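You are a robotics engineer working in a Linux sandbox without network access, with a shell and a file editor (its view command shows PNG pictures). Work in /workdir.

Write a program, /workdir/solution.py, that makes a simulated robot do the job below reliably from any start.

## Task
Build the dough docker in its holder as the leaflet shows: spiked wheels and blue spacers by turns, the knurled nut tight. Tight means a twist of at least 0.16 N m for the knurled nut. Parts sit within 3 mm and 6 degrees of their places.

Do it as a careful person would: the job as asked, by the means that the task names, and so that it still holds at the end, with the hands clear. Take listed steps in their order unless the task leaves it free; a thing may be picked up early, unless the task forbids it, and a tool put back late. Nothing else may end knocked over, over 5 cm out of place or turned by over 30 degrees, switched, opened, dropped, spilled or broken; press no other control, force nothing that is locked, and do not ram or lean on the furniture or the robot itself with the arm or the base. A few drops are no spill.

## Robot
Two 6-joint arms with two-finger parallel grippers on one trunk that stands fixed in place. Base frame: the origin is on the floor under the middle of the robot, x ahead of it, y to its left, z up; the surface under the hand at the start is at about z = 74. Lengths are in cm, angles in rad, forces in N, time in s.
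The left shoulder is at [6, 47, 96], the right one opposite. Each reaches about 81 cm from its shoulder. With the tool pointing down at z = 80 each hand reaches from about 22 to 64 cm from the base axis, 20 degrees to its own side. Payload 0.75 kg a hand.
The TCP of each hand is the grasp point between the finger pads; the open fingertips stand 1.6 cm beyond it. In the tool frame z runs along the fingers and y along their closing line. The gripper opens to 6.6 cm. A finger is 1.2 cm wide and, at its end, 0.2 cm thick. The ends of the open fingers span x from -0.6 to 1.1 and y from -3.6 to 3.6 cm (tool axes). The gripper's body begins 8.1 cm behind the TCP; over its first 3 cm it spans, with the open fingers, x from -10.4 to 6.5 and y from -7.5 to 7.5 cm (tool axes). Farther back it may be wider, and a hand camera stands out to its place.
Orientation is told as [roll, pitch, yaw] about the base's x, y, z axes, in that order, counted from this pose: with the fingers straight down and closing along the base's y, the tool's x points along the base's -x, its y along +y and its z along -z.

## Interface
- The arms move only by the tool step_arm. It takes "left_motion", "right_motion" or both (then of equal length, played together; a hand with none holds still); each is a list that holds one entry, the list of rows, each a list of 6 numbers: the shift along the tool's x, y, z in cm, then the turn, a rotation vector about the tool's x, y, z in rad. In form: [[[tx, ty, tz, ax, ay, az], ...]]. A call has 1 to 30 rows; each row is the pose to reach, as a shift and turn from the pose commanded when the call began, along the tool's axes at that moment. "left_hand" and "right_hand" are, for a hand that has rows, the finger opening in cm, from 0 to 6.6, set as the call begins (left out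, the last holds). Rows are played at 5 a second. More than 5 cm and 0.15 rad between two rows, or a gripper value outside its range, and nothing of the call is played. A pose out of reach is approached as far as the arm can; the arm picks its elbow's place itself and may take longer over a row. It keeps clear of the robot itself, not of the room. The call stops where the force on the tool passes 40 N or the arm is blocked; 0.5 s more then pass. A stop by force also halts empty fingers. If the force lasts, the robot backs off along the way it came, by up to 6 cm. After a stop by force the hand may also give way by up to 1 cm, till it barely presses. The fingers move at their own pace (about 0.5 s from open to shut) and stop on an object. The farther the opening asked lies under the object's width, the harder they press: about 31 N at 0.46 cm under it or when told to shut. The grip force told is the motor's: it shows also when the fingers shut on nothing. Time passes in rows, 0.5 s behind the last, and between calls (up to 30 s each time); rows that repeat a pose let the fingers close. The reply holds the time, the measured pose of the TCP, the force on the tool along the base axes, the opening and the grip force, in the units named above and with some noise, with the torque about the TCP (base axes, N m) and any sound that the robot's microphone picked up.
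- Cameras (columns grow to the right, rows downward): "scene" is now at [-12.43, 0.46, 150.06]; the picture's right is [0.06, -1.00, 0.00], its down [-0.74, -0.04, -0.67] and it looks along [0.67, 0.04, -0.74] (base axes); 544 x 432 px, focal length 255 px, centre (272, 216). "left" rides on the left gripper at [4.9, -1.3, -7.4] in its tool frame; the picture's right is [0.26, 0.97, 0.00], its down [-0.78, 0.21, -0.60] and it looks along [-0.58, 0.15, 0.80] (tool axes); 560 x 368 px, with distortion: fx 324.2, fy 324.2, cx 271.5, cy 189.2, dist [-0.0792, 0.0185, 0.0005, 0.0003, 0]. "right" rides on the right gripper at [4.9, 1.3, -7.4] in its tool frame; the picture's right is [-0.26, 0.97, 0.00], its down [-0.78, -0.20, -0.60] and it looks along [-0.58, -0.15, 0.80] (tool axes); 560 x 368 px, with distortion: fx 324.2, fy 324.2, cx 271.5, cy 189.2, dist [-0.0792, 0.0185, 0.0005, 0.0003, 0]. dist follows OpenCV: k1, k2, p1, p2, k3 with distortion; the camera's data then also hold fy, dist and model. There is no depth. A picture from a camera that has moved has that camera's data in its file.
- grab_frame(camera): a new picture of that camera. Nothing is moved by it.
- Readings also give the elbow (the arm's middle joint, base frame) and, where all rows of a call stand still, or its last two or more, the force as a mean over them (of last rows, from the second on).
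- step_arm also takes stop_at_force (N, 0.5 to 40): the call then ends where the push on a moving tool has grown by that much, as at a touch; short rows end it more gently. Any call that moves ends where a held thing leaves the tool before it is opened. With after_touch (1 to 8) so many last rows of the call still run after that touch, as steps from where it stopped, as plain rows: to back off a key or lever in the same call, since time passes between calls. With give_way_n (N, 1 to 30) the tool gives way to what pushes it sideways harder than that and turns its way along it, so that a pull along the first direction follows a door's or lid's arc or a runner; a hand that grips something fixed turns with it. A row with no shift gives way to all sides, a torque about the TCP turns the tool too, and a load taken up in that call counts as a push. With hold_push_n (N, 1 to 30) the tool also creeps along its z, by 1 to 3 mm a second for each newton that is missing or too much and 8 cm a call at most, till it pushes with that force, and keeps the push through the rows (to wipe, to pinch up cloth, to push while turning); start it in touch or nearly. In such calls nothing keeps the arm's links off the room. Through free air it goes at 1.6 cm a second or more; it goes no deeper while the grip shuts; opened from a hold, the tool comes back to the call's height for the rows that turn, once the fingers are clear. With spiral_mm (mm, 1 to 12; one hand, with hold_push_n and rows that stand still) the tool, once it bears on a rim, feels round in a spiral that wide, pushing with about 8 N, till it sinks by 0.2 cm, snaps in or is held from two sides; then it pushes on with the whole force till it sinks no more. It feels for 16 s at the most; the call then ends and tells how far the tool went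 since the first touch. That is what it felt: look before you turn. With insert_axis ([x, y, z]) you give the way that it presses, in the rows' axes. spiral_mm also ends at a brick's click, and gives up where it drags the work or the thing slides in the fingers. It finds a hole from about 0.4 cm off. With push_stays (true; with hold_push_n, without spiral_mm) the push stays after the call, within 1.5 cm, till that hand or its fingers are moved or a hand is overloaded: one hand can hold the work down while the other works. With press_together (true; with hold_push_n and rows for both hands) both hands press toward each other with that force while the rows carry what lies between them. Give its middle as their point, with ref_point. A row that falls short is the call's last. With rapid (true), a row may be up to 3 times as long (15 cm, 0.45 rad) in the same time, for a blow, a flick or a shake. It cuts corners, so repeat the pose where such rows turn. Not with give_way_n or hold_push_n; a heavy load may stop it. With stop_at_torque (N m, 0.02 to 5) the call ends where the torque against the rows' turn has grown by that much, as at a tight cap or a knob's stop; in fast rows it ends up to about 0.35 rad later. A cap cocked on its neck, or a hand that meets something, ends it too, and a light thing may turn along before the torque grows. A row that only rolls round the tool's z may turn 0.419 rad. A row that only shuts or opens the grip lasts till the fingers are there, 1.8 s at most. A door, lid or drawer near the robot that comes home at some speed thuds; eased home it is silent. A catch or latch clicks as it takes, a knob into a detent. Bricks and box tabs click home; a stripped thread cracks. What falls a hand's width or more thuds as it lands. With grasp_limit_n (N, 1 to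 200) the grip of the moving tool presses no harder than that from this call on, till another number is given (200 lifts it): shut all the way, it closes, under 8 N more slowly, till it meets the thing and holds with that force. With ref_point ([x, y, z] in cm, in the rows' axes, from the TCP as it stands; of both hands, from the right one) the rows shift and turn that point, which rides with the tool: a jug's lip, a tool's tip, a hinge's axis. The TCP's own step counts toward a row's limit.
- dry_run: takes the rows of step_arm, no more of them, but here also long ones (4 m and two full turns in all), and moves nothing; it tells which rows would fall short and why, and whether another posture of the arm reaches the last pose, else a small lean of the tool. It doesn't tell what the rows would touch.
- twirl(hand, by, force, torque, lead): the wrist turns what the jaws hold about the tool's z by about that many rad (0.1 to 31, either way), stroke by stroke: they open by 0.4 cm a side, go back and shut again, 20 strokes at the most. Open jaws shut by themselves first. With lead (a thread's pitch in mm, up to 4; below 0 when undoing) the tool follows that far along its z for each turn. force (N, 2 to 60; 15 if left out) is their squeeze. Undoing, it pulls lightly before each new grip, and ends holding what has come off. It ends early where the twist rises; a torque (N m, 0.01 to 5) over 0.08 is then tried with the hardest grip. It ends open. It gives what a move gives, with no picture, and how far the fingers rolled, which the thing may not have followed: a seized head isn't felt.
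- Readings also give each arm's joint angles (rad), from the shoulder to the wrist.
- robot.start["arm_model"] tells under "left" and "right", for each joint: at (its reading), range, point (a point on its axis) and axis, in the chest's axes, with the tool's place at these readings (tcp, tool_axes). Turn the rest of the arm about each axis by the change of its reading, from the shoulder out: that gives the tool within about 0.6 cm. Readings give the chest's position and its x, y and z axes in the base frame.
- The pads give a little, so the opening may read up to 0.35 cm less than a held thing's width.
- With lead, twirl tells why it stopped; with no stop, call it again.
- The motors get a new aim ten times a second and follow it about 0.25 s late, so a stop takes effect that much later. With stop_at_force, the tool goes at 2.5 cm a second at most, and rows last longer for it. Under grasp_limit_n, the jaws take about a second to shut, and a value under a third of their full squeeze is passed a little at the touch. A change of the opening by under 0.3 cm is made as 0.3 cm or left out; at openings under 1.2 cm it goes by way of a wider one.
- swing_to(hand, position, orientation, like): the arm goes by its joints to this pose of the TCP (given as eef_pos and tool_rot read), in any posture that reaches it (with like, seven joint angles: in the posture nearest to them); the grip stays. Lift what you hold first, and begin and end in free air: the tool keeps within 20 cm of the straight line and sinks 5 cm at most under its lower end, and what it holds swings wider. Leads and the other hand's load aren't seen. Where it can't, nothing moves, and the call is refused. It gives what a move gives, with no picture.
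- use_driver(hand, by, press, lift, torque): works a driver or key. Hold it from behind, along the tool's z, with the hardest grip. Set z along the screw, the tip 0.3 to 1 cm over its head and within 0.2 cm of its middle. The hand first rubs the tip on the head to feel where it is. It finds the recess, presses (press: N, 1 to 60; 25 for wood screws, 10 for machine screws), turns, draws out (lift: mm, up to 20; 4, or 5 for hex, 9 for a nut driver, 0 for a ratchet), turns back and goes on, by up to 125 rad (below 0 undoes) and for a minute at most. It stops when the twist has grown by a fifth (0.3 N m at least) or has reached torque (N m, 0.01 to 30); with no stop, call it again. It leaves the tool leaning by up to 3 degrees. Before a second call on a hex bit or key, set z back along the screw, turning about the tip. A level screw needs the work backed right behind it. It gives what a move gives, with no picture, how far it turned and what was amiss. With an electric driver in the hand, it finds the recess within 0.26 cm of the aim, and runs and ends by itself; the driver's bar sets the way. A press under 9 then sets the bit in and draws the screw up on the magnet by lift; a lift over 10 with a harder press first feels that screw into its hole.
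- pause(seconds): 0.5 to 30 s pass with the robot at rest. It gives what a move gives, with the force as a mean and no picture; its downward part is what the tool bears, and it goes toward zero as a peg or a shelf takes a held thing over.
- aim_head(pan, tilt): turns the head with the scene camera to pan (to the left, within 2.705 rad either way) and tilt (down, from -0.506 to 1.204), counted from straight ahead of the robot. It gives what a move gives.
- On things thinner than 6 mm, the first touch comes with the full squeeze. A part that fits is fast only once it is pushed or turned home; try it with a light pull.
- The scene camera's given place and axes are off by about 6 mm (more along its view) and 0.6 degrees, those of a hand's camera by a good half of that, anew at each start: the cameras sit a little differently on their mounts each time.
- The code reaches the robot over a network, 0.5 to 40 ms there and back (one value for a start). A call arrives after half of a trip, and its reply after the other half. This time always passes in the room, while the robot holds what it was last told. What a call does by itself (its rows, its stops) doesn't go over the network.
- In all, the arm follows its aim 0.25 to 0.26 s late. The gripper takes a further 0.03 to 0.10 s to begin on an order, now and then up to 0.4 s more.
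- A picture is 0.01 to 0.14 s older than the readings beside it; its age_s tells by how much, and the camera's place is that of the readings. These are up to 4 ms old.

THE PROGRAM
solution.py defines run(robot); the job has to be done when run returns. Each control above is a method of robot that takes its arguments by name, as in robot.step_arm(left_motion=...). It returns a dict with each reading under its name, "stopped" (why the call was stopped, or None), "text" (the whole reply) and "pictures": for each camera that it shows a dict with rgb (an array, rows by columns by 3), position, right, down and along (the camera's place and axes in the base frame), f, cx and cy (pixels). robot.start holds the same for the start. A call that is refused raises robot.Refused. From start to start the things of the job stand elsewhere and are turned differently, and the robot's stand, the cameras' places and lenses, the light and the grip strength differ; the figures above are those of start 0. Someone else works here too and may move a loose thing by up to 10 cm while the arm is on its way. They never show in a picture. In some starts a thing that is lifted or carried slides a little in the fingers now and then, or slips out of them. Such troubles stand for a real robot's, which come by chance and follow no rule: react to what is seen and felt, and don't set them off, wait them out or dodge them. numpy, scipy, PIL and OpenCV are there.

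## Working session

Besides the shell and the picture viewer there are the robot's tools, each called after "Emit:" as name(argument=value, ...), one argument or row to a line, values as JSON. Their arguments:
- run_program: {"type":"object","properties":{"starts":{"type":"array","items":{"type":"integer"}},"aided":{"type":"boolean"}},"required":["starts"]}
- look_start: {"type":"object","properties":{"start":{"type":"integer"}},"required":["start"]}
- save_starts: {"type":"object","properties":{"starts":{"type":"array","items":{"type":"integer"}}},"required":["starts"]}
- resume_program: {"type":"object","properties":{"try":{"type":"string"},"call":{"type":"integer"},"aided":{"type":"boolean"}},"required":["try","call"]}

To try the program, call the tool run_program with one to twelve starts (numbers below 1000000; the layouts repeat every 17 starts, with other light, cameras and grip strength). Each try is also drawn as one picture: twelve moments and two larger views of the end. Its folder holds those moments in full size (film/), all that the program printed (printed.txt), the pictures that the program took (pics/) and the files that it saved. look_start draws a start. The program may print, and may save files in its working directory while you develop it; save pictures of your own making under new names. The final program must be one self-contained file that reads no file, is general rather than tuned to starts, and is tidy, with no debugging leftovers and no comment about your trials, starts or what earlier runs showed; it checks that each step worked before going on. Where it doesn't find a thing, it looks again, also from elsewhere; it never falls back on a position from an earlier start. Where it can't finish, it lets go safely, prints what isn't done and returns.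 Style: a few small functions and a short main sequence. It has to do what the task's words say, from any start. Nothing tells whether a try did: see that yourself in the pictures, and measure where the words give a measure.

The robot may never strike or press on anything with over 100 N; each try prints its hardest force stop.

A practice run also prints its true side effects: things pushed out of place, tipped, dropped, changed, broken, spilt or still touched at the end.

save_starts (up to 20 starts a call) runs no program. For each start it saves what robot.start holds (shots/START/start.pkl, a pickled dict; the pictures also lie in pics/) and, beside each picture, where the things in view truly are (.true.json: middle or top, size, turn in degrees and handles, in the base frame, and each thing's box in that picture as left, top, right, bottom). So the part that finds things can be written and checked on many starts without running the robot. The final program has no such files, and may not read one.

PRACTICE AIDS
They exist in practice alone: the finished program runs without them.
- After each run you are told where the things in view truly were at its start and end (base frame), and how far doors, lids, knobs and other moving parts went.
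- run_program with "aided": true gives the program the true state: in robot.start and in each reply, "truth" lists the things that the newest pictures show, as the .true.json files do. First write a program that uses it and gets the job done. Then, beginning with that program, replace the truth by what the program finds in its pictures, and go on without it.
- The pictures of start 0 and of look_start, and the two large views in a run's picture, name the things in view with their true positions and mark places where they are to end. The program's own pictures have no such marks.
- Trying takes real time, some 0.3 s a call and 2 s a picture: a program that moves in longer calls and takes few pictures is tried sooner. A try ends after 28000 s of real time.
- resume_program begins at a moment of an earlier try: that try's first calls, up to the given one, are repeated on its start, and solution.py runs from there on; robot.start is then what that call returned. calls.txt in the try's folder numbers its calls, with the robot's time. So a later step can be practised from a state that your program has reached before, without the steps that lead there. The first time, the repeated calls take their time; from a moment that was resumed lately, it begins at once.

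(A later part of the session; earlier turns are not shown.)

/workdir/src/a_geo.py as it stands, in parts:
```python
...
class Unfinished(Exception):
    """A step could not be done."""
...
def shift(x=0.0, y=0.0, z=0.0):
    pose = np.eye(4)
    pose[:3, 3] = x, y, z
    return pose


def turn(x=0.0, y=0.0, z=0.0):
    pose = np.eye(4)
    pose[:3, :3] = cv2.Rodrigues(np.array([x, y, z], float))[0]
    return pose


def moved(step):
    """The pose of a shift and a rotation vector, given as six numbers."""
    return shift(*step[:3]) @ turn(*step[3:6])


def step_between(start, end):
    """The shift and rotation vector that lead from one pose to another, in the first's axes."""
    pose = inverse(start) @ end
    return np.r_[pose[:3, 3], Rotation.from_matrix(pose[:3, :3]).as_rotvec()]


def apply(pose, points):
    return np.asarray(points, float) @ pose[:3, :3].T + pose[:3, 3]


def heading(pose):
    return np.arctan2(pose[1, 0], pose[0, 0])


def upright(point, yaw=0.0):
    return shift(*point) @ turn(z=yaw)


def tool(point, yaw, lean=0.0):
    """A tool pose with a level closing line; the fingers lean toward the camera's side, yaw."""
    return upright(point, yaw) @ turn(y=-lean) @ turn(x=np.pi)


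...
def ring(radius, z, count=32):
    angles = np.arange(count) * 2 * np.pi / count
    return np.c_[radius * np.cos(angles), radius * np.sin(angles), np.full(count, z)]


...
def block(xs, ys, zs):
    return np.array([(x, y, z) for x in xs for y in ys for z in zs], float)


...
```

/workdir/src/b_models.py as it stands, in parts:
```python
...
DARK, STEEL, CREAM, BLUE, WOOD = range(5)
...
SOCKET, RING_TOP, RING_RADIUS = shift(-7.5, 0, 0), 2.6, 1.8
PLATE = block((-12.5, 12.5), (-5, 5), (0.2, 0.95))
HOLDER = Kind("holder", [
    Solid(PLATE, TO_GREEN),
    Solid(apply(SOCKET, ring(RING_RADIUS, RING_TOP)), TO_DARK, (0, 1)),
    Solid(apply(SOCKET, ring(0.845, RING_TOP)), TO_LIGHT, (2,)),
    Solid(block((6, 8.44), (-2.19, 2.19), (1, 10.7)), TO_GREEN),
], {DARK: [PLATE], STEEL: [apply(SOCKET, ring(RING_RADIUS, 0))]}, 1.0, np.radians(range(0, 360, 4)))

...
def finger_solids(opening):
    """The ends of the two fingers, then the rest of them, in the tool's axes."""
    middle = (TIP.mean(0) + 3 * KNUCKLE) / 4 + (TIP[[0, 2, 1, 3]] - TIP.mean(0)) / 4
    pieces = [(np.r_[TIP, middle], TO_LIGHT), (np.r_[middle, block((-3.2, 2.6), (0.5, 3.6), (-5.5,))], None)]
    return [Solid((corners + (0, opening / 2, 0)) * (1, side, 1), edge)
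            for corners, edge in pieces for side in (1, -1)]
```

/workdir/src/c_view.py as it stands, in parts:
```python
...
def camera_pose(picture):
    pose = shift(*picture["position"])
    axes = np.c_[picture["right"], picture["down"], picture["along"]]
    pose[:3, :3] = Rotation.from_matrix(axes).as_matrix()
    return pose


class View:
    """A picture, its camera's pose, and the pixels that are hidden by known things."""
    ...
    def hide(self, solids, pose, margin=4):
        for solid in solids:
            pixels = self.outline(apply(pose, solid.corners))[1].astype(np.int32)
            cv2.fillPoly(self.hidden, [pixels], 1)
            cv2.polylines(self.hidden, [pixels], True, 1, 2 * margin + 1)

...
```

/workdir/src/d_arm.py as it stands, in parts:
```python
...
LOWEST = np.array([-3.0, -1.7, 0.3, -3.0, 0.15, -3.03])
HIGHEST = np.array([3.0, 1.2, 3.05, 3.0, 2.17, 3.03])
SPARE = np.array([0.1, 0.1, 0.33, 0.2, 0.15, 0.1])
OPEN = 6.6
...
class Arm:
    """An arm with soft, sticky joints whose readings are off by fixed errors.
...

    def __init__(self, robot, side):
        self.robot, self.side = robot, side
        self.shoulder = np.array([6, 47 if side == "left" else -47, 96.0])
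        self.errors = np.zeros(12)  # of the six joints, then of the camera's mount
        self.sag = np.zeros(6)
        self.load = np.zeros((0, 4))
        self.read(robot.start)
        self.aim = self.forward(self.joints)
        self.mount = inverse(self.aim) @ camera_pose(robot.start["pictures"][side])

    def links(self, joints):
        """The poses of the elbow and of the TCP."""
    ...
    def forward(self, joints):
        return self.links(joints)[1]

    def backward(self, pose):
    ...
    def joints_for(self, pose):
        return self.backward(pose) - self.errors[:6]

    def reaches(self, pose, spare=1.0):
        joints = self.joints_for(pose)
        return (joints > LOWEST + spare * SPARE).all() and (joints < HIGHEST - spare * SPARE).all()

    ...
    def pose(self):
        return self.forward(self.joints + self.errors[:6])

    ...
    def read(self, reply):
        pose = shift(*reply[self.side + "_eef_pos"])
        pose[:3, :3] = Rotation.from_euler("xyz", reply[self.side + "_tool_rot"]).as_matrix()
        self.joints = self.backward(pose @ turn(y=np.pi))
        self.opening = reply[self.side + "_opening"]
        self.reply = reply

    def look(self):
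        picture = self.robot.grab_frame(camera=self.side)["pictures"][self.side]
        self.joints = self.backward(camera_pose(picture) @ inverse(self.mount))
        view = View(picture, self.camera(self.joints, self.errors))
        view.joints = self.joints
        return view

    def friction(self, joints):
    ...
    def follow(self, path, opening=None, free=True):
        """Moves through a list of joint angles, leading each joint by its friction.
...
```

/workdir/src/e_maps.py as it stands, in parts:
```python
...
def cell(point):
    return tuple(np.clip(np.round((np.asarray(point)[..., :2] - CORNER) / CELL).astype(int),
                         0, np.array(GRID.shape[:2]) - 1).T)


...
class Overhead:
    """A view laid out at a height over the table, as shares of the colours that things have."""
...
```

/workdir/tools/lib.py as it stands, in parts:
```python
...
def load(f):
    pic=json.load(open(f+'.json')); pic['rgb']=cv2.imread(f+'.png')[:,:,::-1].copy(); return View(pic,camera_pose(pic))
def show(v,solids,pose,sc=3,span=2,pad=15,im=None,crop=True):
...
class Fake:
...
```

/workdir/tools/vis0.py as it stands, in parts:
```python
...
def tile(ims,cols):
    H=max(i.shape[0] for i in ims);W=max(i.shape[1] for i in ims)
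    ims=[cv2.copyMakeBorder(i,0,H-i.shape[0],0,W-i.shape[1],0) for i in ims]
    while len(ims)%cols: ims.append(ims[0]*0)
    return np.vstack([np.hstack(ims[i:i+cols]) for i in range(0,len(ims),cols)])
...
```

```bash
cd /workdir; python3 - <<'E'
s=open('src/d_arm.py').read()
s=s.replace('''        self.shoulder = np.array([6, 47 if side == "left" else -47, 96.0])
''','''        self.sign = 1 if side == "left" else -1
        self.shoulder = np.array([6, 47 * self.sign, 96.0])
''')
s=s.replace('''camera_pose(robot.start["pictures"][side])
''','''camera_pose(robot.start["pictures"][side])
        self.mount[:3, 3] = 4.855, -1.29 * self.sign, -7.385
''')
s=s.replace('''        self.joints = self.backward(camera_pose(picture) @ inverse(self.mount))
        view = View(picture, self.camera(self.joints, self.errors))
        view.joints = self.joints
        return view
''','''        return View(picture, self.camera(self.joints, self.errors))
''')
s=s.replace('''        self.errors = np.zeros(12)  # of the six joints, then of the camera's mount
''','''        self.errors = errors  # of the six joints, then of the camera's mount
''').replace('def __init__(self, robot, side):','def __init__(self, robot, side, errors):')
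open('src/d_arm.py','w').write(s)
E
cat > src/f_bench.py <<'E'


# ---------------------------------------------------------------- the bench and what lies on it

Thing = namedtuple("Thing", "kind pose")
Option = namedtuple("Option", "cost arm poses opening", defaults=(None,))
YAWS = np.radians(range(0, 360, 15))
ROBOT_BASE = Obstacle(shift(-33, 0, 0), (50, 70), 0, 84.0)
ON_TABLE = np.array([1, 1, 0.05, 0.005, 0.005, 0.2])


def footprint(thing):
    """What a thing that lies or stands on the table keeps a hand away from."""
    if thing.kind is HOLDER:
        return [Obstacle(thing.pose, (12.5, 5), 0, TABLE + 1),
                Obstacle(thing.pose @ SOCKET, (0, 0), RING_RADIUS, TABLE + RING_TOP),
                Obstacle(thing.pose @ shift(7.2), (1.25, 2.2), 0, TABLE + 10.9)]
    if thing.kind.radius:
        return [Obstacle(thing.pose, (0, 0), thing.kind.radius, TABLE + thing.kind.thickness)]
    boxes = [(solid.corners.min(0), solid.corners.max(0)) for solid in thing.kind.solids]
    return [Obstacle(thing.pose @ shift(*(low + high) / 2), (high - low)[:2] / 2, 0, TABLE + high[2])
            for low, high in boxes]


def gap(obstacle, points):
    """How far points lie beside an obstacle."""
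    flat = (points[..., :2] - obstacle.pose[:2, 3]) @ obstacle.pose[:2, :2]
    beyond = abs(flat) - obstacle.half
    return norm(np.maximum(beyond, 0), axis=-1) + np.minimum(beyond.max(-1), 0) - obstacle.radius


class Bench:
    """Both arms, what is known of the table, and how to get about over it."""

    def __init__(self, robot):
        self.robot = robot
        self.state = np.zeros(27)  # the errors of both arms, then the holder's x, y and yaw
        self.doubt = np.diag(np.r_[([0.02] * 3 + [0.05] * 3 + [0.3] * 3 + [0.004] * 3) * 2, 5, 5, 0.3] ** 2)
        self.left, self.right = Arm(robot, "left", self.state[:12]), Arm(robot, "right", self.state[12:24])
        self.arms = [self.left, self.right]
        self.holder = None
        self.things = []
        self.built = []
        self.bare = np.zeros(GRID.shape[:2], bool)
        self.seen = np.zeros(GRID.shape[:2], bool)
        self.room = np.clip(50 - GRID[..., 0], 0, None)

    def other(self, arm):
        return self.right if arm is self.left else self.left

    def obstacles(self, but=()):
        things = [thing for thing in self.things + [self.holder] if thing and not any(thing is one for one in but)]
        obstacles = [ROBOT_BASE] + [obstacle for thing in things for obstacle in footprint(thing)]
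        if self.built and not any(self.built is one for one in but):
            obstacles += [Obstacle(self.holder.pose @ SOCKET, (0, 0), 2.8, TABLE + 17.3),
                          Obstacle(self.holder.pose @ shift(4), (7, 0), 1.3, TABLE + 11)]
        return obstacles

    def clearance(self, arm, balls, obstacles):
        """The least gap between some balls and the obstacles, the leaflet or the other arm."""
        centres, radii = balls[:, :3], balls[:, 3]
        height = centres[:, 2] - TABLE
        beside = np.array([gap(obstacle, centres) for obstacle in obstacles] + [self.room[cell(centres)] + 0.25 * height])
        above = centres[:, 2] - np.array([obstacle.top for obstacle in obstacles] + [TABLE + 27])[:, None]
        gaps = np.hypot(np.maximum(beside, 0), np.maximum(above, 0)) + np.minimum(np.maximum(beside, above), 0)
        other = self.other(arm)
        others = other.balls(other.joints)
        apart = norm(centres[:, None] - others[:, :3], axis=2) - others[:, 3]
        return (np.minimum(gaps.min(0), apart.min(1)) - radii).min()

    def choose(self, options, but=()):
        """The cheapest option whose poses are all in reach and clear, or None."""
        obstacles, ranked = self.obstacles(but), []
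        for option in options:
            arm = option.arm
            if all(arm.reaches(pose) for pose in option.poses):
                path = [arm.joints_for(pose) for pose in option.poses]
                strain = np.maximum(0, 3 - np.minimum(path - LOWEST, HIGHEST - np.array(path)) / SPARE).max(0).sum()
                ranked.append((option.cost + 0.3 * abs(path[0] - arm.joints).max() + 0.3 * strain, option, path))
        best, least = None, np.inf
        for cost, option, path in sorted(ranked, key=lambda entry: entry[0]):
            if cost < least:
                balls = np.vstack([option.arm.balls(joints, option.opening) for joints in path])
                room = self.clearance(option.arm, balls, obstacles)
                cost += 2 * max(0, 1.2 - room)
                if room > 0 and cost < least:
                    best, least = option._replace(cost=cost), cost
        return best

    def route(self, arm, goal):
        """Joint angles that lead to a pose without touching anything, over it if need be."""
        obstacles = self.obstacles() + [Obstacle(np.eye(4), (200, 200), 0, TABLE)]
        start, end, rest = arm.joints, arm.joints_for(goal), arm.joints_for(self.rest(arm))
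        wanted = min(2.5, *(self.clearance(arm, arm.balls(joints), obstacles) - 0.3 for joints in (start, end)))
        lifts = [np.array([0, -lift, 0, 0, 0, 0]) for lift in (0.12, 0.25, 0.4, 0.6)]
        detours = ([[]] + [stops for lift in lifts for stops in ([(start + end) / 2 + lift], [start + lift, end + lift])]
                   + [[start + lift, rest, end + lift] for lift in lifts])
        for stops in detours:
            path = [start]
            for stop in stops + [end]:
                fine = [arm.forward(joints) for joints in np.linspace(path[-1], stop, 7)]
                steps = np.array([step_between(*pair) for pair in zip(fine, fine[1:])])
                count = 6 * max(norm(steps[:, :3], axis=1).max() / 4.7, norm(steps[:, 3:], axis=1).max() / 0.14)
                path += list(np.linspace(path[-1], stop, int(count) + 2)[1:])
            checked = path[1:] + [(one + two) / 2 for one, two in zip(path, path[1:])]
            if self.clearance(arm, np.vstack([arm.balls(joints) for joints in checked]), obstacles) >= wanted:
                return path[1:]
        raise Unfinished(f"no free way for the {arm.side} arm")

    def travel(self, arm, goal, opening=None):
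        """Takes a hand through free air to a pose; a move that was cut short is taken up again."""
        for _ in range(3):
            if arm.follow(self.route(arm, goal), opening):
                return
        raise Unfinished(f"the {arm.side} arm was stopped on its way")

    def rest(self, arm):
        return tool((34, 42 * arm.sign, TABLE + 27), np.pi - 0.5 * arm.sign)

    def park(self, arm):
        if arm.miss(self.rest(arm)) > 5:
            self.travel(arm, self.rest(arm))

    def look(self, arm):
        """A picture by a hand's camera, with the fingers marked as hiding what is behind them."""
        view = arm.look()
        view.hide(finger_solids(arm.opening), arm.pose)
        return view

    def viewpoints(self, arm, point, distance):
        """Poses from which the camera sees a point in front of the fingers; steep views are cheaper."""
        sight = arm.mount[:3, 3] + distance * np.array([-np.sin(0.33), 0, np.cos(0.33)])
        return [Option(abs(lean - 0.3), arm, [tool(point, yaw, lean) @ shift(*-sight)])
                for yaw in YAWS for lean in (-0.5, -0.25, 0, 0.3, 0.6, 0.9)]

    def look_at(self, point, distance, arms=None):
        """Looks at a point with the hand that is best placed for it."""
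        for arm in sorted(arms or self.arms, key=lambda arm: norm(arm.shoulder - point)):
            self.park(self.other(arm))
            option = self.choose(self.viewpoints(arm, point, distance))
            if option:
                self.travel(arm, option.poses[0], OPEN)
                return self.look(arm)
        return None

    def learn(self, predict, seen, noise):
        """Kalman update of the state by a pose seen in a camera's axes; refuses a wild one."""
        state = self.state.copy()
        for _ in range(3):
            expected = predict(state)
            slopes = np.array([step_between(expected, predict(state + 1e-5 * unit)) for unit in np.eye(27)]).T / 1e-5
            miss = step_between(expected, seen) + slopes @ (state - self.state)
            weight = inverse(slopes @ self.doubt @ slopes.T + noise)
            gain = self.doubt @ slopes.T @ weight
            state = self.state + gain @ miss
        if miss @ weight @ miss > 40:
            return False
        self.state[:] = state
        self.doubt -= gain @ slopes @ self.doubt
        return True

    def errors_in(self, state, arm):
        return state[:12] if arm is self.left else state[12:24]

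    def learn_mount(self, arm):
        """Finds how the camera sits on its mount, from the outline of the fingers."""
        view = arm.look()
        fits = [view.fit(finger_solids(arm.opening), arm.pose @ shift(*offset), [0.4] * 3 + [0.008] * 3, (24, 16, 10, 6, 3, 2))
                for offset in block(*[(-0.3, 0, 0.3)] * 3)]
        fit = max(fits, key=lambda fit: fit.support)
        return fit.support > 0.85 and self.learn(
            lambda state: inverse(arm.mount @ moved(self.errors_in(state, arm)[6:])), inverse(view.pose) @ fit.pose,
            fit.covariance + np.diag([0.01] * 3 + [0.004] * 3) ** 2)

    def learn_from_holder(self, arm, view):
        """Learns the arm's errors and the holder's place from a view of the holder."""
        matches = Overhead(view, HOLDER.level).matches(HOLDER, 0.3)[:3]
        fits = [view.fit(HOLDER.solids, pose, [1.5] * 3 + [0.08] * 3, (14, 10, 7, 5, 3, 2)) for _, pose in matches]
        fit = max(fits, key=lambda fit: fit.support, default=None)
        if not fit or fit.support < 0.75:
            return False

        def predict(state):
            camera = arm.camera(arm.joints, self.errors_in(state, arm))
            return inverse(camera) @ upright((*state[24:26], TABLE), state[26])

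        seen, noise = inverse(view.pose) @ fit.pose, fit.covariance + np.diag([0.12] * 3 + [0.003] * 3) ** 2
        if not self.learn(predict, seen, noise):
            self.holder_moved(fit.pose)
            if not self.learn(predict, seen, noise):
                return False
        view.pose = arm.camera(arm.joints, arm.errors)
        self.holder = Thing(HOLDER, upright((*self.state[24:26], TABLE), self.state[26]))
        return True

    def holder_moved(self, pose):
        self.holder = Thing(HOLDER, pose)
        self.state[24:] = *pose[:2, 3], heading(pose)
        self.doubt[24:], self.doubt[:, 24:] = 0, 0
        self.doubt[24:, 24:] = np.diag([5, 5, 0.3]) ** 2
E
cat > /tmp/t4.py <<'E'
exec(open('/workdir/tools/lib.py').read())
D=pickle.load(open('/tmp/true.pkl','rb'))
ims=[]
for s,H in ((2,(38,1,-90)),(13,(38.3,0.1,91))):
    log=[e for e in pickle.load(open(f'/workdir/runs/010_start{s}/log.pkl','rb')) if e['kind']=='pic']
    st=start(s); b=Bench(Fake(st)); b.holder_moved(upright((H[0]+1,H[1]-1,TABLE),np.radians(H[2])+.05))
    for arm in b.arms:
        arm.look=lambda: View(st['pictures'][arm.side],arm.camera(arm.joints,arm.errors)); print(b.learn_mount(arm),arm.errors)
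    L=[e for e in log if e['side']=='left']; R=[e for e in log if e['side']=='right']
    for k,e in enumerate([x for p in zip(L,R) for x in p]):
        arm=b.left if e['side']=='left' else b.right; arm.read(e['r']); arm.look=lambda: View(e['pic'],arm.camera(arm.joints,arm.errors))
        v=b.look(arm); t=time.time(); m=Overhead(v,1).matches(HOLDER,0.3)[:3]; t=time.time()-t
        fs=[v.fit(HOLDER.solids, pose, [1.5] * 3 + [0.08] * 3, (14, 10, 7, 5, 3, 2)) for _, pose in m]
        f=max(fs,key=lambda f:f.support,default=None)
        if f: im=show(v,HOLDER.solids,f.pose,1,crop=False); miss=step_between(b.holder.pose,f.pose)
        ok=b.learn_from_holder(arm,v)
        print(s,arm.side[0],ok,np.array([x[0] for x in m]),np.array([f.support for f in fs]),miss,b.state[24:],round(t,2))
        if f and (not ok or k<2): ims.append(im)
    print(b.state,np.sqrt(np.diag(b.doubt)),sep='\n')
cv2.imwrite('/workdir/v/a.png',tile(ims[:12],3))
E
python3 /tmp/t4.py
```

```text
True [-0.    -0.    -0.    -0.    -0.    -0.    -0.101 -0.016  0.471  0.    -0.001  0.002]
True [ 0.     0.     0.     0.     0.     0.     0.096 -0.374 -0.097  0.003 -0.     0.003]
2 l False [0.513 0.493 0.487] [0.133 0.365 0.478] [ 0.522 -3.036  0.902 -0.011  0.309  3.115] [39.     0.    -1.521] 0.31
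2 r False [0.464 0.363 0.315] [0.502 0.193 0.091] [-0.879 -1.128  0.253  0.007 -0.144 -3.117] [39.     0.    -1.521] 0.29
2 l False [0.508 0.451 0.451] [0.181 0.055 0.346] [ 1.264 19.898 -0.034  0.136  0.016 -0.055] [39.     0.    -1.521] 0.29
2 r False [0.502 0.472 0.46 ] [0.344 0.674 0.09 ] [ 0.357 -1.944 -1.383  0.061 -0.039  0.012] [39.     0.    -1.521] 0.28
2 l False [0.556 0.514 0.488] [0.478 0.523 0.099] [ 1.427 -1.801 -0.392 -0.017  0.072  3.135] [39.     0.    -1.521] 0.27
2 r False [0.505 0.479 0.434] [0.634 0.479 0.082] [-3.031 -2.292 -0.023 -0.023 -0.011  0.027] [39.     0.    -1.521] 0.29
2 l False [0.534 0.486 0.48 ] [0.486 0.28  0.15 ] [-4.691 -1.934 -0.444 -0.08  -0.007  0.008] [39.     0.    -1.521] 0.28
2 r False [0.502 0.467 0.466] [0.132 0.485 0.351] [-5.59  -2.335  0.255 -0.034  0.008  0.025] [39.     0.    -1.521] 0.3
2 l False [0.504 0.466 0.458] [0.46  0.179 0.681] [-1.337 -1.675  0.215  0.034 -0.081 -3.14 ] [39.     0.    -1.521] 0.28
2 r False [0.564 0.559 0.524] [0.361 0.456 0.17 ] [-0.909 -1.681 -1.293 -0.045 -0.059 -3.088] [39.     0.    -1.521] 0.28
2 l False [0.516 0.502 0.49 ] [0.376 0.32  0.223] [-5.108 -2.001  0.105 -0.112 -0.01   0.   ] [39.     0.    -1.521] 0.28
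2 r False [0.532 0.479 0.473] [0.417 0.11  0.38 ] [ 1.618 -1.56  -0.588 -0.081  0.114 -3.098] [39.     0.    -1.521] 0.28
2 l False [0.515 0.494 0.484] [0.451 0.324 0.101] [-5.034 -1.464  0.582 -0.023 -0.022 -0.002] [39.     0.    -1.521] 0.27
2 r False [0.546 0.506 0.496] [0.388 0.547 0.171] [-1.039 -2.23  -0.156 -0.001 -0.087 -3.114] [39.     0.    -1.521] 0.29
2 l False [0.493 0.463 0.407] [0.083 0.104 0.164] [ 6.486 -0.68   1.083  0.1   -0.294 -2.96 ] [39.     0.    -1.521] 0.29
2 r False [0.502 0.49  0.488] [0.343 0.428 0.139] [ 1.207 -1.657 -1.236 -0.091  0.088 -3.085] [39.     0.    -1.521] 0.29
2 l False [0.463 0.46  0.459] [0.256 0.123 0.11 ] [ 1.472 -2.103 -0.878 -0.273 -0.262  3.04 ] [39.     0.    -1.521] 0.29
2 r False [0.537 0.499 0.498] [0.435 0.372 0.096] [-4.964 -1.077 -1.604 -0.042 -0.009  0.028] [39.     0.    -1.521] 0.31
2 l False [0.441 0.4   0.389] [0.541 0.049 0.115] [-3.938 -1.099  1.095 -0.128 -0.034 -0.005] [39.     0.    -1.521] 0.31
2 r False [0.482 0.457 0.453] [0.568 0.111 0.094] [ 0.623 -1.277  0.414 -0.074  0.185 -3.109] [39.     0.    -1.521] 0.29
2 l False [0.48  0.459 0.432] [0.373 0.12  0.47 ] [-0.301 21.114 -0.307 -0.071  0.015  3.008] [39.     0.    -1.521] 0.29
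2 r False [0.533 0.5   0.484] [0.409 0.113 0.44 ] [-4.217 -1.847  0.048 -0.057 -0.017  0.031] [39.     0.    -1.521] 0.29
2 l False [0.46  0.441 0.438] [0.442 0.552 0.213] [-4.902 -2.266 -0.413 -0.139 -0.035 -0.008] [39.     0.    -1.521] 0.3
2 r False [0.53  0.486 0.461] [0.502 0.198 0.158] [-4.664 -1.274 -0.985  0.048  0.024  0.044] [39.     0.    -1.521] 0.3
2 l False [0.48  0.442 0.402] [0.66  0.346 0.131] [-0.47  -1.678  0.568  0.049 -0.121 -3.135] [39.     0.    -1.521] 0.3
2 r False [0.495 0.465 0.462] [0.486 0.364 0.126] [-4.353 -1.201 -0.322 -0.001  0.011  0.043] [39.     0.    -1.521] 0.31
2 l False [0.494 0.48  0.477] [0.209 0.46  0.195] [-5.249 -1.906 -1.998  0.08  -0.017 -0.011] [39.     0.    -1.521] 0.29
2 r False [0.459 0.437 0.429] [0.181 0.385 0.121] [ 2.82  -0.649  0.548  0.165  0.044 -3.117] [39.     0.    -1.521] 0.3
2 l False [0.5   0.48  0.476] [0.318 0.447 0.187] [-4.996 -1.938 -1.599  0.016 -0.014 -0.009] [39.     0.    -1.521] 0.29
2 r True [0.462 0.442 0.428] [0.952 0.452 0.12 ] [-0.866 -0.741  0.132  0.007 -0.021  0.01 ] [38.27   1.329 -1.53 ] 0.29
2 l False [0.498 0.481 0.477] [0.241 0.436 0.192] [-3.328 -1.405 -1.166 -0.041 -0.013  0.001] [38.27   1.329 -1.53 ] 0.29
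2 r False [0.463 0.43  0.418] [0.197 0.129 0.127] [-0.475  1.236  0.856 -0.118 -0.049 -0.105] [38.27   1.329 -1.53 ] 0.29
2 l False [0.5   0.481 0.478] [0.203 0.194 0.452] [-3.667 -1.294 -1.758  0.057 -0.017 -0.001] [38.27   1.329 -1.53 ] 0.3
2 r False [0.465 0.427 0.341] [0.224 0.139 0.075] [-0.108  0.93   0.553 -0.242  0.016 -0.119] [38.27   1.329 -1.53 ] 0.3
2 l False [0.501 0.482 0.478] [0.21  0.435 0.188] [-3.285 -1.352 -1.167 -0.042 -0.012  0.001] [38.27   1.329 -1.53 ] 0.3
2 r False [0.459 0.434 0.421] [0.157 0.429 0.112] [ 3.884  0.029  0.295  0.068  0.026 -3.136] [38.27   1.329 -1.53 ] 0.3
2 l False [0.499 0.482 0.48 ] [0.371 0.192 0.443] [-3.416 -1.338 -1.276 -0.027 -0.012 -0.   ] [38.27   1.329 -1.53 ] 0.3
2 r False [0.483 0.433 0.42 ] [0.622 0.076 0.102] [-2.568  0.04   0.071  0.005  0.005 -0.   ] [38.27   1.329 -1.53 ] 0.3
2 l False [0.498 0.484 0.477] [0.192 0.445 0.185] [-3.596 -1.313 -1.467 -0.003 -0.01   0.003] [38.27   1.329 -1.53 ] 0.31
2 r True [0.47  0.422 0.313] [0.956 0.119 0.083] [-0.003  0.005  0.04   0.001  0.006 -0.001] [38.236  1.251 -1.529] 0.31
[ 0.     0.     0.     0.     0.     0.    -0.101 -0.016  0.471  0.    -0.001  0.002 -0.001  0.005  0.002  0.015 -0.018  0.008  0.097 -0.373 -0.096  0.003 -0.     0.003
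 38.236  1.251 -1.529]
[0.02  0.02  0.02  0.05  0.05  0.05  0.035 0.033 0.032 0.003 0.003 0.003 0.019 0.01  0.017 0.027 0.01  0.042 0.037 0.035 0.035 0.003 0.003 0.003 1.002 0.723 0.03 ]
True [ 0.     0.     0.     0.     0.     0.     0.012 -0.267  0.163  0.001  0.     0.   ]
True [-0.    -0.    -0.    -0.    -0.    -0.     0.008 -0.169 -0.26  -0.     0.    -0.002]
13 l False [0.546 0.492 0.472] [0.293 0.297 0.14 ] [ 5.911  1.301 -0.928  0.021 -0.024 -3.05 ] [39.3   -0.9    1.638] 0.3
13 r False [0.534 0.445 0.43 ] [0.135 0.404 0.11 ] [-0.238  0.832  0.378  0.035 -0.088 -0.105] [39.3   -0.9    1.638] 0.31
13 l False [0.493 0.483 0.477] [0.401 0.095 0.274] [-1.575  0.561 -0.902  0.011  0.019  0.027] [39.3   -0.9    1.638] 0.31
13 r False [0.516 0.512 0.383] [0.502 0.575 0.066] [ 0.394  1.002 -0.156 -0.061 -0.042 -0.053] [39.3   -0.9    1.638] 0.31
13 l False [0.569 0.511 0.493] [0.401 0.233 0.224] [ 4.553  1.039  0.528  0.062  0.104 -3.063] [39.3   -0.9    1.638] 0.31
13 r False [0.552 0.458 0.345] [0.487 0.581 0.133] [ 2.538  0.626 -0.456 -0.06   0.114  3.094] [39.3   -0.9    1.638] 0.32
13 l False [0.511 0.488 0.481] [0.428 0.111 0.43 ] [-0.533  0.569  0.068  0.08  -0.052  0.084] [39.3   -0.9    1.638] 0.3
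13 r False [0.597 0.455 0.455] [0.377 0.135 0.605] [-1.627  0.961  0.37   0.025 -0.042 -0.081] [39.3   -0.9    1.638] 0.31
13 l False [0.51  0.494 0.465] [0.267 0.492 0.082] [-1.019  0.428 -0.8   -0.069 -0.031  0.04 ] [39.3   -0.9    1.638] 0.29
13 r False [0.486 0.479 0.454] [0.405 0.548 0.137] [ 0.06   1.469  0.607  0.102 -0.05  -0.065] [39.3   -0.9    1.638] 0.28
13 l False [0.496 0.448 0.448] [0.484 0.387 0.12 ] [-0.721  0.078  0.34   0.051  0.011  0.042] [39.3   -0.9    1.638] 0.28
13 r False [0.538 0.519 0.487] [0.23  0.551 0.298] [-2.092  0.875  0.959 -0.014 -0.052 -0.088] [39.3   -0.9    1.638] 0.28
13 l False [0.475 0.463 0.404] [0.408 0.541 0.091] [-0.814  0.342 -0.454  0.003 -0.04   0.039] [39.3   -0.9    1.638] 0.29
13 r False [0.51  0.479 0.475] [0.132 0.153 0.404] [ 6.633  0.55   0.255 -0.064  0.006  3.068] [39.3   -0.9    1.638] 0.29
13 l False [0.469 0.45  0.39 ] [0.458 0.581 0.134] [ 5.643 -0.04  -0.571  0.009 -0.234 -3.088] [39.3   -0.9    1.638] 0.29
13 r False [0.534 0.482 0.419] [0.111 0.453 0.356] [-0.67   0.099 -0.84  -0.16  -0.084 -0.068] [39.3   -0.9    1.638] 0.29
13 l False [0.502 0.459 0.388] [0.432 0.538 0.142] [ 1.661 -0.377  0.239 -0.079  0.02  -3.118] [39.3   -0.9    1.638] 0.29
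13 r False [0.484 0.462 0.461] [0.452 0.352 0.103] [-0.209  1.024  0.045  0.062 -0.044 -0.082] [39.3   -0.9    1.638] 0.29
13 l True [0.483 0.462 0.406] [0.125 0.898 0.111] [ 1.253  0.033 -0.752  0.012 -0.052  0.034] [39.772 -1.489  1.67 ] 0.28
13 r False [0.489 0.489 0.484] [0.109 0.528 0.183] [-0.65   0.869 -0.409 -0.106  0.032 -0.155] [39.772 -1.489  1.67 ] 0.29
13 l False [0.465 0.444 0.422] [0.299 0.079 0.206] [  1.801 -18.726   0.398   0.252   0.009  -2.941] [39.772 -1.489  1.67 ] 0.3
13 r False [0.525 0.513 0.445] [0.468 0.442 0.13 ] [ 6.667  1.249 -0.329 -0.064  0.001  3.031] [39.772 -1.489  1.67 ] 0.29
13 l False [0.501 0.47  0.441] [0.387 0.533 0.145] [ 2.488  1.168 -1.183  0.054 -0.176  3.127] [39.772 -1.489  1.67 ] 0.29
13 r False [0.499 0.49  0.46 ] [0.513 0.492 0.077] [ 3.408  1.212 -0.167 -0.002 -0.011  2.997] [39.772 -1.489  1.67 ] 0.3
13 l False [0.465 0.451 0.359] [0.396 0.597 0.099] [-0.509  1.14   0.517  0.056 -0.002  3.137] [39.772 -1.489  1.67 ] 0.29
13 r False [0.554 0.339 0.331] [0.562 0.081 0.196] [ 0.959  1.536 -0.227 -0.051 -0.038 -0.109] [39.772 -1.489  1.67 ] 0.3
13 l False [0.568 0.506 0.465] [0.109 0.473 0.162] [ 3.715  2.155 -1.619  0.11   0.183  3.096] [39.772 -1.489  1.67 ] 0.29
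13 r False [0.575 0.5   0.362] [0.543 0.646 0.075] [ 3.722  0.932  0.735 -0.064  0.001  3.013] [39.772 -1.489  1.67 ] 0.28
13 l False [0.566 0.51  0.469] [0.294 0.512 0.137] [ 4.057  2.133 -1.542  0.106  0.199  3.095] [39.772 -1.489  1.67 ] 0.3
13 r False [0.574 0.499 0.387] [0.559 0.077 0.   ] [ 0.012  1.392  0.551 -0.017 -0.047 -0.128] [39.772 -1.489  1.67 ] 0.31
13 l False [0.565 0.505 0.461] [0.019 0.487 0.193] [ 3.821  2.128 -1.622  0.111  0.19   3.094] [39.772 -1.489  1.67 ] 0.31
13 r False [0.57  0.492 0.404] [0.542 0.039 0.111] [-0.007  1.413  0.473 -0.036 -0.046 -0.129] [39.772 -1.489  1.67 ] 0.34
13 l False [0.57  0.504 0.466] [0.294 0.479 0.176] [ 3.821  2.139 -1.607  0.122  0.132  3.096] [39.772 -1.489  1.67 ] 0.34
13 r False [0.576 0.499 0.365] [0.543 0.066 0.   ] [-0.013  1.408  0.551 -0.013 -0.043 -0.129] [39.772 -1.489  1.67 ] 0.32
13 l False [0.56 0.51 0.46] [0.175 0.488 0.173] [ 3.967  2.087 -1.738  0.11   0.203  3.096] [39.772 -1.489  1.67 ] 0.32
13 r True [0.568 0.489 0.405] [0.546 0.794 0.071] [ 6.583  0.556  0.846 -0.064  0.043  3.012] [37.492  3.667 -1.59 ] 0.31
13 l False [0.564 0.511 0.461] [0.376 0.492 0.147] [ 1.474 -0.226 -1.62   0.129 -0.062  0.08 ] [37.492  3.667 -1.59 ] 0.31
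13 r False [0.575 0.524 0.363] [0.552 0.729 0.   ] [ 3.975 -0.001  0.069 -0.011  0.002  0.   ] [37.492  3.667 -1.59 ] 0.31
13 l False [0.56  0.514 0.461] [0.305 0.273 0.152] [-3.48  -0.306 -2.4    0.327 -0.118  0.072] [37.492  3.667 -1.59 ] 0.32
13 r False [0.566 0.52  0.351] [0.56  0.081 0.088] [ 6.618  0.037 -0.055 -0.006  0.255 -3.131] [37.492  3.667 -1.59 ] 0.32
[-0.     0.002 -0.001 -0.034 -0.033  0.025  0.012 -0.269  0.163  0.001  0.     0.    -0.    -0.002  0.001 -0.007  0.05   0.     0.009 -0.172 -0.261 -0.     0.    -0.002
 37.492  3.667 -1.59 ]
[0.019 0.01  0.017 0.009 0.022 0.043 0.036 0.034 0.034 0.003 0.003 0.003 0.019 0.011 0.017 0.026 0.014 0.043 0.038 0.036 0.037 0.003 0.003 0.003 1.094 0.763 0.032]
```

View /workdir/v/a.png

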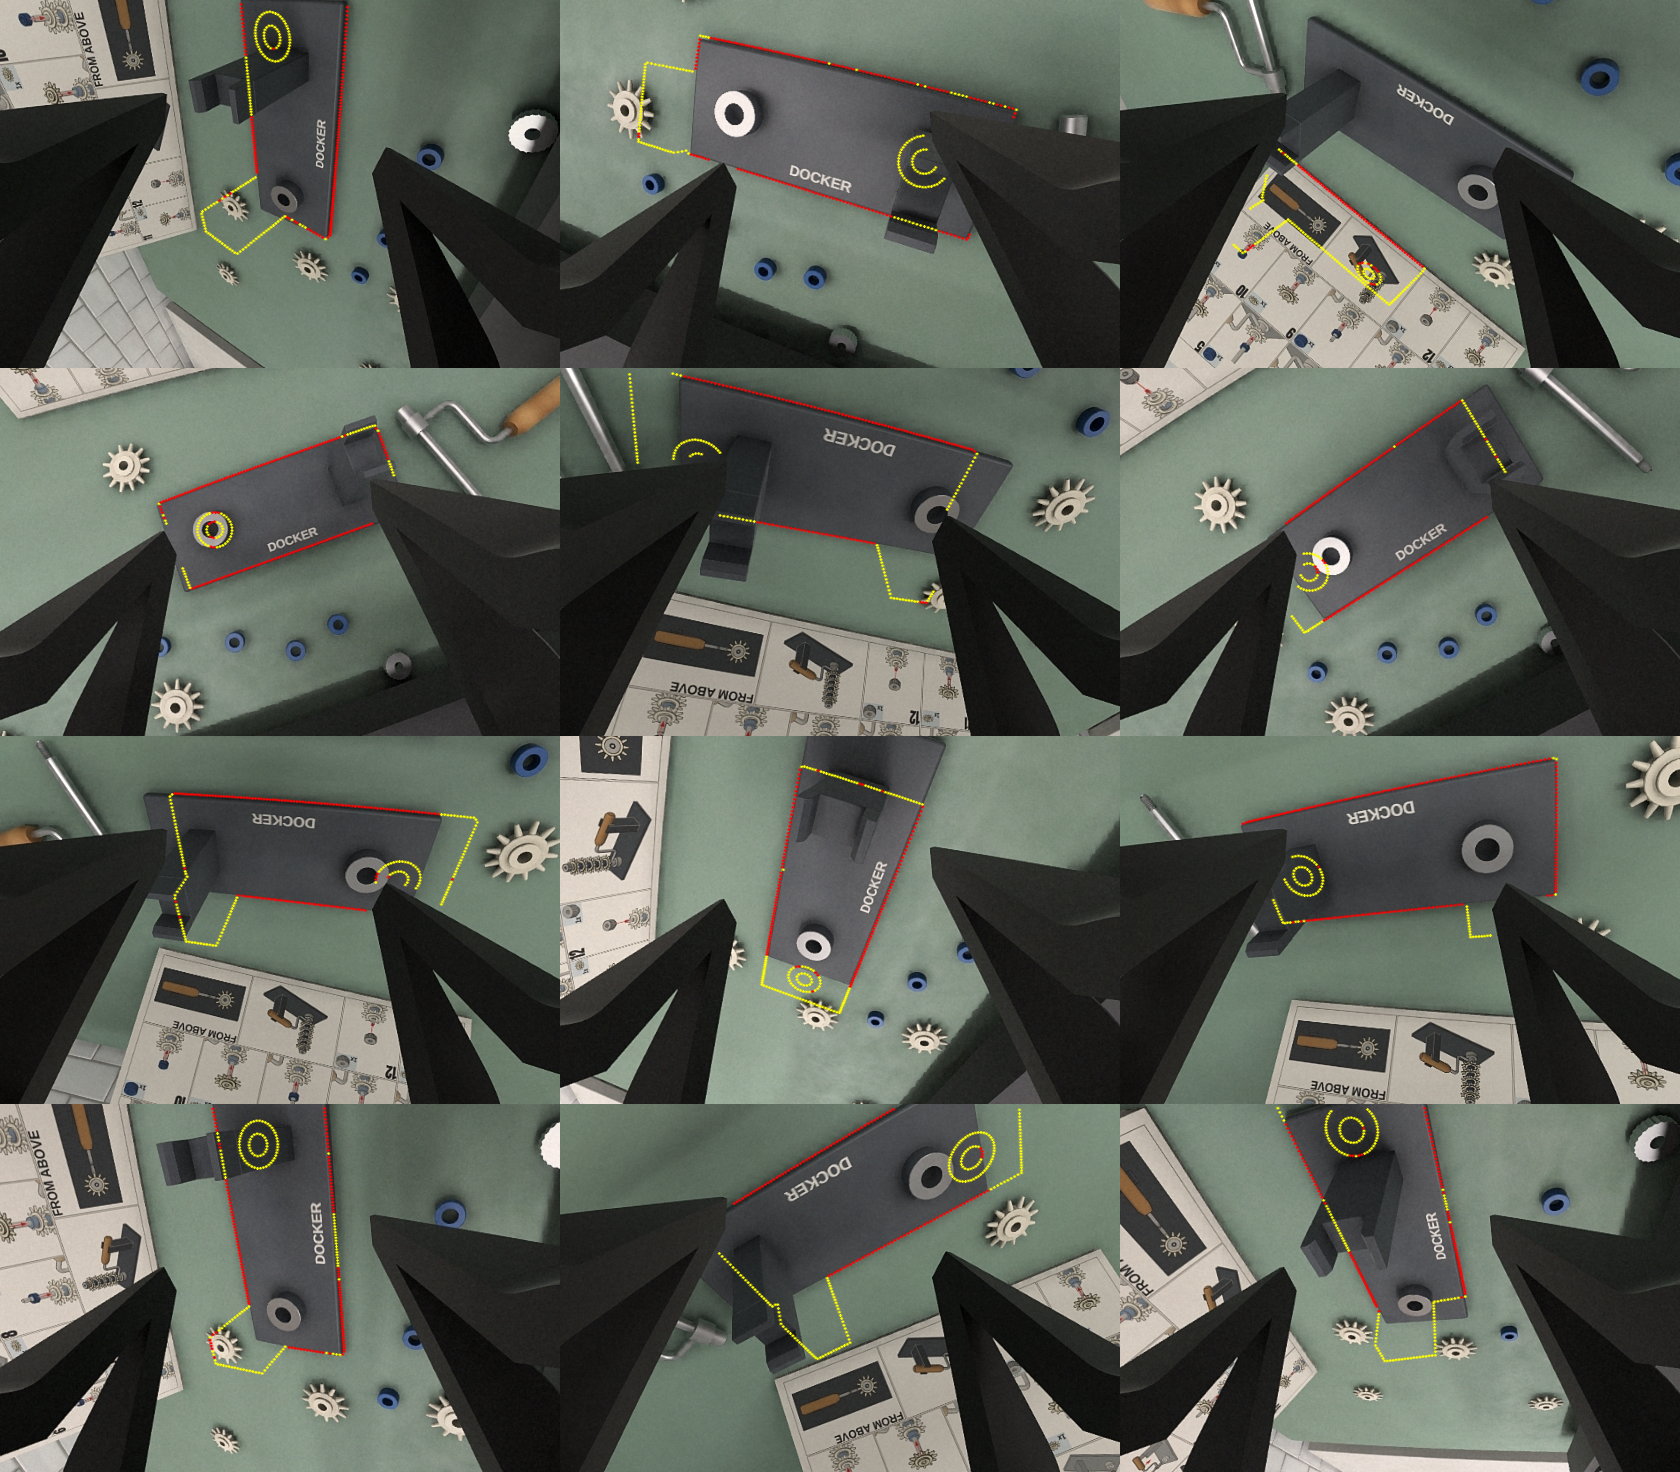

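```bash
cd /workdir; python3 - <<'E'
s=open('src/b_models.py').read()
s=s.replace("{DARK: [PLATE], STEEL: [apply(SOCKET, ring(RING_RADIUS, 0))]}, 1.0, np.radians(range(0, 360, 4)))","{DARK: [PLATE]}, 0.8, np.radians(range(0, 180, 3)))")
open('src/b_models.py','w').write(s)
s=open('src/f_bench.py').read()
s=s.replace('''        matches = Overhead(view, HOLDER.level).matches(HOLDER, 0.3)[:3]
        fits = [view.fit(HOLDER.solids, pose, [1.5] * 3 + [0.08] * 3, (14, 10, 7, 5, 3, 2)) for _, pose in matches]
        fit = max(fits, key=lambda fit: fit.support, default=None)
        if not fit or fit.support < 0.75:
''','''        fit = find_holder(view, [1.5] * 3 + [0.06] * 3)
        if fit.support < 0.75:
''')
s=s.replace('''class Bench:
''','''def best_of(fits):
    return max(fits, key=lambda fit: fit.support, default=Fit(None, 0.0, None))


def find_holder(view, spread):
    """The holder's pose by its plate; its socket and fork tell which way round it stands."""
    matches = Overhead(view, HOLDER.level).matches(HOLDER, 0.4)[:2]
    return best_of(view.fit(HOLDER.solids, pose @ turn(z=yaw) @ shift(along), spread, (14, 10, 7, 5, 3, 2))
                   for _, pose in matches for yaw in (0, np.pi) for along in (0, -1.2, 1.2))


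class Bench:
''').replace("fit = max(fits, key=lambda fit: fit.support)\n","fit = best_of(fits)\n")
open('src/f_bench.py','w').write(s)
E
cat > /tmp/t4.py <<'E'
exec(open('/workdir/tools/lib.py').read())
ims=[]
for s,H in ((2,(38,1,-90)),(13,(38.3,0.1,91))):
    log=[e for e in pickle.load(open(f'/workdir/runs/010_start{s}/log.pkl','rb')) if e['kind']=='pic']
    st=start(s); b=Bench(Fake(st)); b.holder_moved(upright((H[0]+1,H[1]-1,TABLE),np.radians(H[2])+.05))
    for arm in b.arms:
        arm.look=lambda: View(st['pictures'][arm.side],arm.camera(arm.joints,arm.errors)); b.learn_mount(arm)
    L=[e for e in log if e['side']=='left']; R=[e for e in log if e['side']=='right']
    for k,e in enumerate([x for p in zip(L[:14],R) for x in p]):
        arm=b.left if e['side']=='left' else b.right; arm.read(e['r']); arm.look=lambda: View(e['pic'],arm.camera(arm.joints,arm.errors))
        v=b.look(arm); t=time.time(); f=find_holder(v,[1.5]*3+[.06]*3); t=time.time()-t
        if f.support: im=show(v,HOLDER.solids,f.pose,1,crop=False); miss=step_between(b.holder.pose,f.pose)
        ok=b.learn_from_holder(arm,v)
        print(s,arm.side[0],int(ok),round(f.support,2),np.round(miss*[1,1,1,57,57,57],1),np.round(b.state[24:]*[1,1,57.3],1))
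        if f.support and (not ok or k<1): ims.append(im)
    print(b.state,np.sqrt(np.diag(b.doubt)),t,sep='\n')
cv2.imwrite('/workdir/v/a.png',tile(ims[:9],3))
E
python3 /tmp/t4.py
```

```text
2 l 1 0.95 [-2.2 -2.  -1.1 -4.2 -0.8 -0.8] [ 39.6   2.4 -88.2]
2 r 1 0.8 [ 1.8 -1.8  0.5 -0.2 -1.   2.5] [ 38.7   1.4 -89.7]
2 l 1 0.82 [-0.4 -0.5 -0.4 -0.3  0.7 -0.1] [ 38.8   1.3 -89.8]
2 r 1 0.96 [-0.3 -0.5 -0.8 -0.7 -0.2  0.1] [ 38.5   1.  -90.3]
2 l 1 0.92 [-0.1 -0.  -0.1 -0.7  0.1  0.2] [ 38.4   1.  -90.1]
2 r 1 0.99 [ 0.   0.1 -0.1  0.1  0.6 -0.1] [ 38.4   1.  -90.2]
2 l 1 0.93 [ 0.   0.1 -0.  -0.3  0.1 -0. ] [ 38.4   1.  -90.3]
2 r 1 0.98 [ 0.2  0.   0.  -0.   0.4 -0.1] [ 38.4   0.9 -90.3]
2 l 1 0.98 [-0.  -0.  -0.  -0.1 -0.2 -0. ] [ 38.4   0.9 -90.3]
2 r 1 0.94 [-0.   0.   0.  -0.2  0.1 -0. ] [ 38.4   0.9 -90.2]
2 l 1 0.9 [ 0.1  0.1  0.  -0.1 -0.1 -0. ] [ 38.4   0.9 -90.3]
2 r 1 0.94 [-0.  -0.  -0.2 -0.4 -0.1 -0.1] [ 38.5   1.  -90.1]
2 l 1 0.96 [-0.1 -0.1 -0.1 -0.3 -0.  -0. ] [ 38.5   1.  -90.2]
2 r 1 0.95 [ 0.1 -0.  -0.  -0.1  0.1 -0.1] [ 38.5   0.9 -90.1]
2 l 1 0.93 [ 0.   0.  -0.   0.1 -0.2 -0.2] [ 38.5   0.9 -90.2]
2 r 1 0.94 [ 0.1  0.1 -0.1 -0.1 -0.1 -0. ] [ 38.5   1.  -90.1]
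2 l 1 0.94 [ 0.1  0.   0.   0.1 -0.2 -0.2] [ 38.5   0.9 -90.2]
2 r 1 0.97 [ 0.1 -0.  -0.  -0.5  0.   0.1] [ 38.5   1.  -90.1]
2 l 1 0.89 [ 0.  -0.1 -0.2 -0.2 -0.1  0.1] [ 38.5   1.  -90.1]
2 r 1 0.98 [ 0.3 -0.1 -0.1 -0.2 -0.3  0.1] [ 38.6   0.9 -90. ]
2 l 1 0.93 [ 0.1 -0.1  0.1 -0.2 -0.3 -0.3] [ 38.6   1.  -90.1]
2 r 1 0.8 [ 0.  -0.2  0.1  0.   0.1  0.1] [ 38.6   0.9 -90.1]
2 l 1 0.78 [-0.1 -0.  -0.   0.1  0.  -0. ] [ 38.6   0.9 -90.1]
2 r 1 0.96 [ 0.2 -0.1 -0.  -0.3  0.  -0. ] [ 38.6   0.9 -90.1]
2 l 1 0.96 [-0.  -0.1 -0.1 -0.4 -0.2  0.1] [ 38.6   0.9 -90.1]
2 r 1 0.94 [ 0.1 -0.1 -0.1 -0.2  0.2 -0.2] [ 38.6   0.9 -90.1]
2 l 1 0.95 [-0.1  0.  -0.3 -0.3 -0.7 -0.3] [ 38.6   0.9 -90.1]
2 r 1 0.93 [-0.1 -0.1 -0.1 -0.3 -0.4  0.3] [ 38.6   0.9 -90.1]
[-0.025  0.021 -0.024  0.067 -0.014  0.016 -0.09  -0.047  0.465 -0.004 -0.002  0.002  0.003  0.006 -0.    -0.036 -0.016  0.09   0.117 -0.341 -0.089  0.007 -0.002  0.003
 38.614  0.95  -1.572]
[0.002 0.002 0.004 0.001 0.002 0.004 0.022 0.02  0.03  0.001 0.002 0.002 0.002 0.003 0.004 0.001 0.002 0.004 0.024 0.02  0.033 0.001 0.002 0.002 0.086 0.069 0.002]
0.20652103424072266
13 l 1 0.79 [ 1.6  0.7 -1.3 -2.9 -0.2  4.7] [36.6  0.8 98. ]
13 r 1 0.8 [ 0.3 -2.   0.6 -1.1 -2.4 -9.2] [37.  -0.3 94.4]
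13 l 0 0.85 [-0.5 -0.6  1.6  2.1  2.7 -1.3] [37.6 -0.8 93.1]
13 r 1 0.98 [ 0.   1.2 -2.3  0.9  0.1  1.6] [38.5 -0.8 90.7]
13 l 0 0.96 [-1.4  1.   1.9  0.9  3.9 -2.1] [37.6 -2.2 88.6]
13 r 0 0.92 [ 1.7 -0.8 -2.   1.5 -6.3  1.5] [38.4 -0.7 89.9]
13 l 0 0.83 [-1.6  0.7  2.4 -1.9  6.6 -1.4] [37.8 -2.4 88.6]
13 r 1 0.92 [ 1.6 -0.3 -2.  -0.5 -4.1  1.5] [38.1 -1.  90.1]
13 l 0 0.97 [-1.4  0.   2.7 -0.1  4.3 -0.6] [38.1 -2.4 89.4]
13 r 1 0.92 [ 1.6 -0.2 -2.7 -0.1 -4.1  0.9] [38.3 -1.1 90.3]
13 l 0 0.9 [-1.1  1.1  1.7  1.6  3.8 -1.8] [37.3 -2.2 88.5]
13 r 1 0.9 [ 1.2 -0.9 -1.7 -1.8 -4.1  1.2] [38.2 -1.1 89.6]
13 l 0 0.99 [-1.2 -0.   2.8 -0.4  4.6 -0.4] [38.2 -2.3 89.2]
13 r 1 0.95 [ 1.6 -0.2 -2.6  0.4 -4.3  0.7] [38.5 -0.9 89.9]
13 l 0 0.97 [-1.5  1.   2.3  0.7  3.9 -1.1] [37.5 -2.4 88.9]
13 r 1 0.9 [ 1.6 -0.8 -2.4 -0.9 -4.1  0.8] [38.4 -1.  89.6]
13 l 0 0.96 [-1.3  1.4  1.6  2.2  3.5 -1.3] [37.  -2.2 88.3]
13 r 1 0.87 [ 1.3 -1.4 -1.5 -2.  -3.2  1.3] [38.4 -1.1 89.7]
13 l 0 0.62 [ 0.2 -0.1  2.1  5.8  3.8 -0.7] [38.4 -1.1 89.7]
13 r 1 0.97 [ 0.1 -0.   0.1  0.1  0.  -0.5] [38.6 -0.9 89.3]
13 l 0 0.98 [-0.8  0.2  2.6 -0.3  3.1  0.4] [38.3 -1.8 89.7]
13 r 1 0.79 [ 1.  -0.4 -2.6  0.4 -3.   0. ] [38.7 -0.9 89.7]
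13 l 0 0.86 [-1.1  1.   2.5 -0.6  5.6 -0.8] [37.7 -2.  88.9]
13 r 1 1.0 [ 1.6 -1.  -2.3  0.8 -5.6  0.4] [38.8 -0.7 89.3]
13 l 0 0.94 [-1.   0.2  2.6 -1.7  3.8 -0. ] [38.6 -1.7 89.3]
13 r 1 0.97 [ 1.3 -0.1 -2.4  1.7 -4.2  0.3] [38.8 -0.6 89.6]
13 l 1 0.87 [-0.6  1.2  0.9  1.1  1.  -1.1] [38.3 -0.4 89.8]
13 r 1 0.98 [-0.1 -0.2  0.  -0.1  0.2 -0.1] [38.3 -0.4 89.8]
[ 0.012 -0.026  0.002 -0.045 -0.009  0.137  0.016 -0.222  0.169  0.007  0.     0.001 -0.01   0.006 -0.008 -0.01   0.044 -0.03   0.007 -0.213 -0.25  -0.004  0.    -0.002
 38.279 -0.386  1.568]
[0.006 0.009 0.016 0.005 0.011 0.014 0.034 0.032 0.034 0.003 0.003 0.003 0.008 0.004 0.007 0.001 0.003 0.005 0.025 0.022 0.036 0.001 0.002 0.002 0.394 0.269 0.01 ]
0.3092517852783203
```

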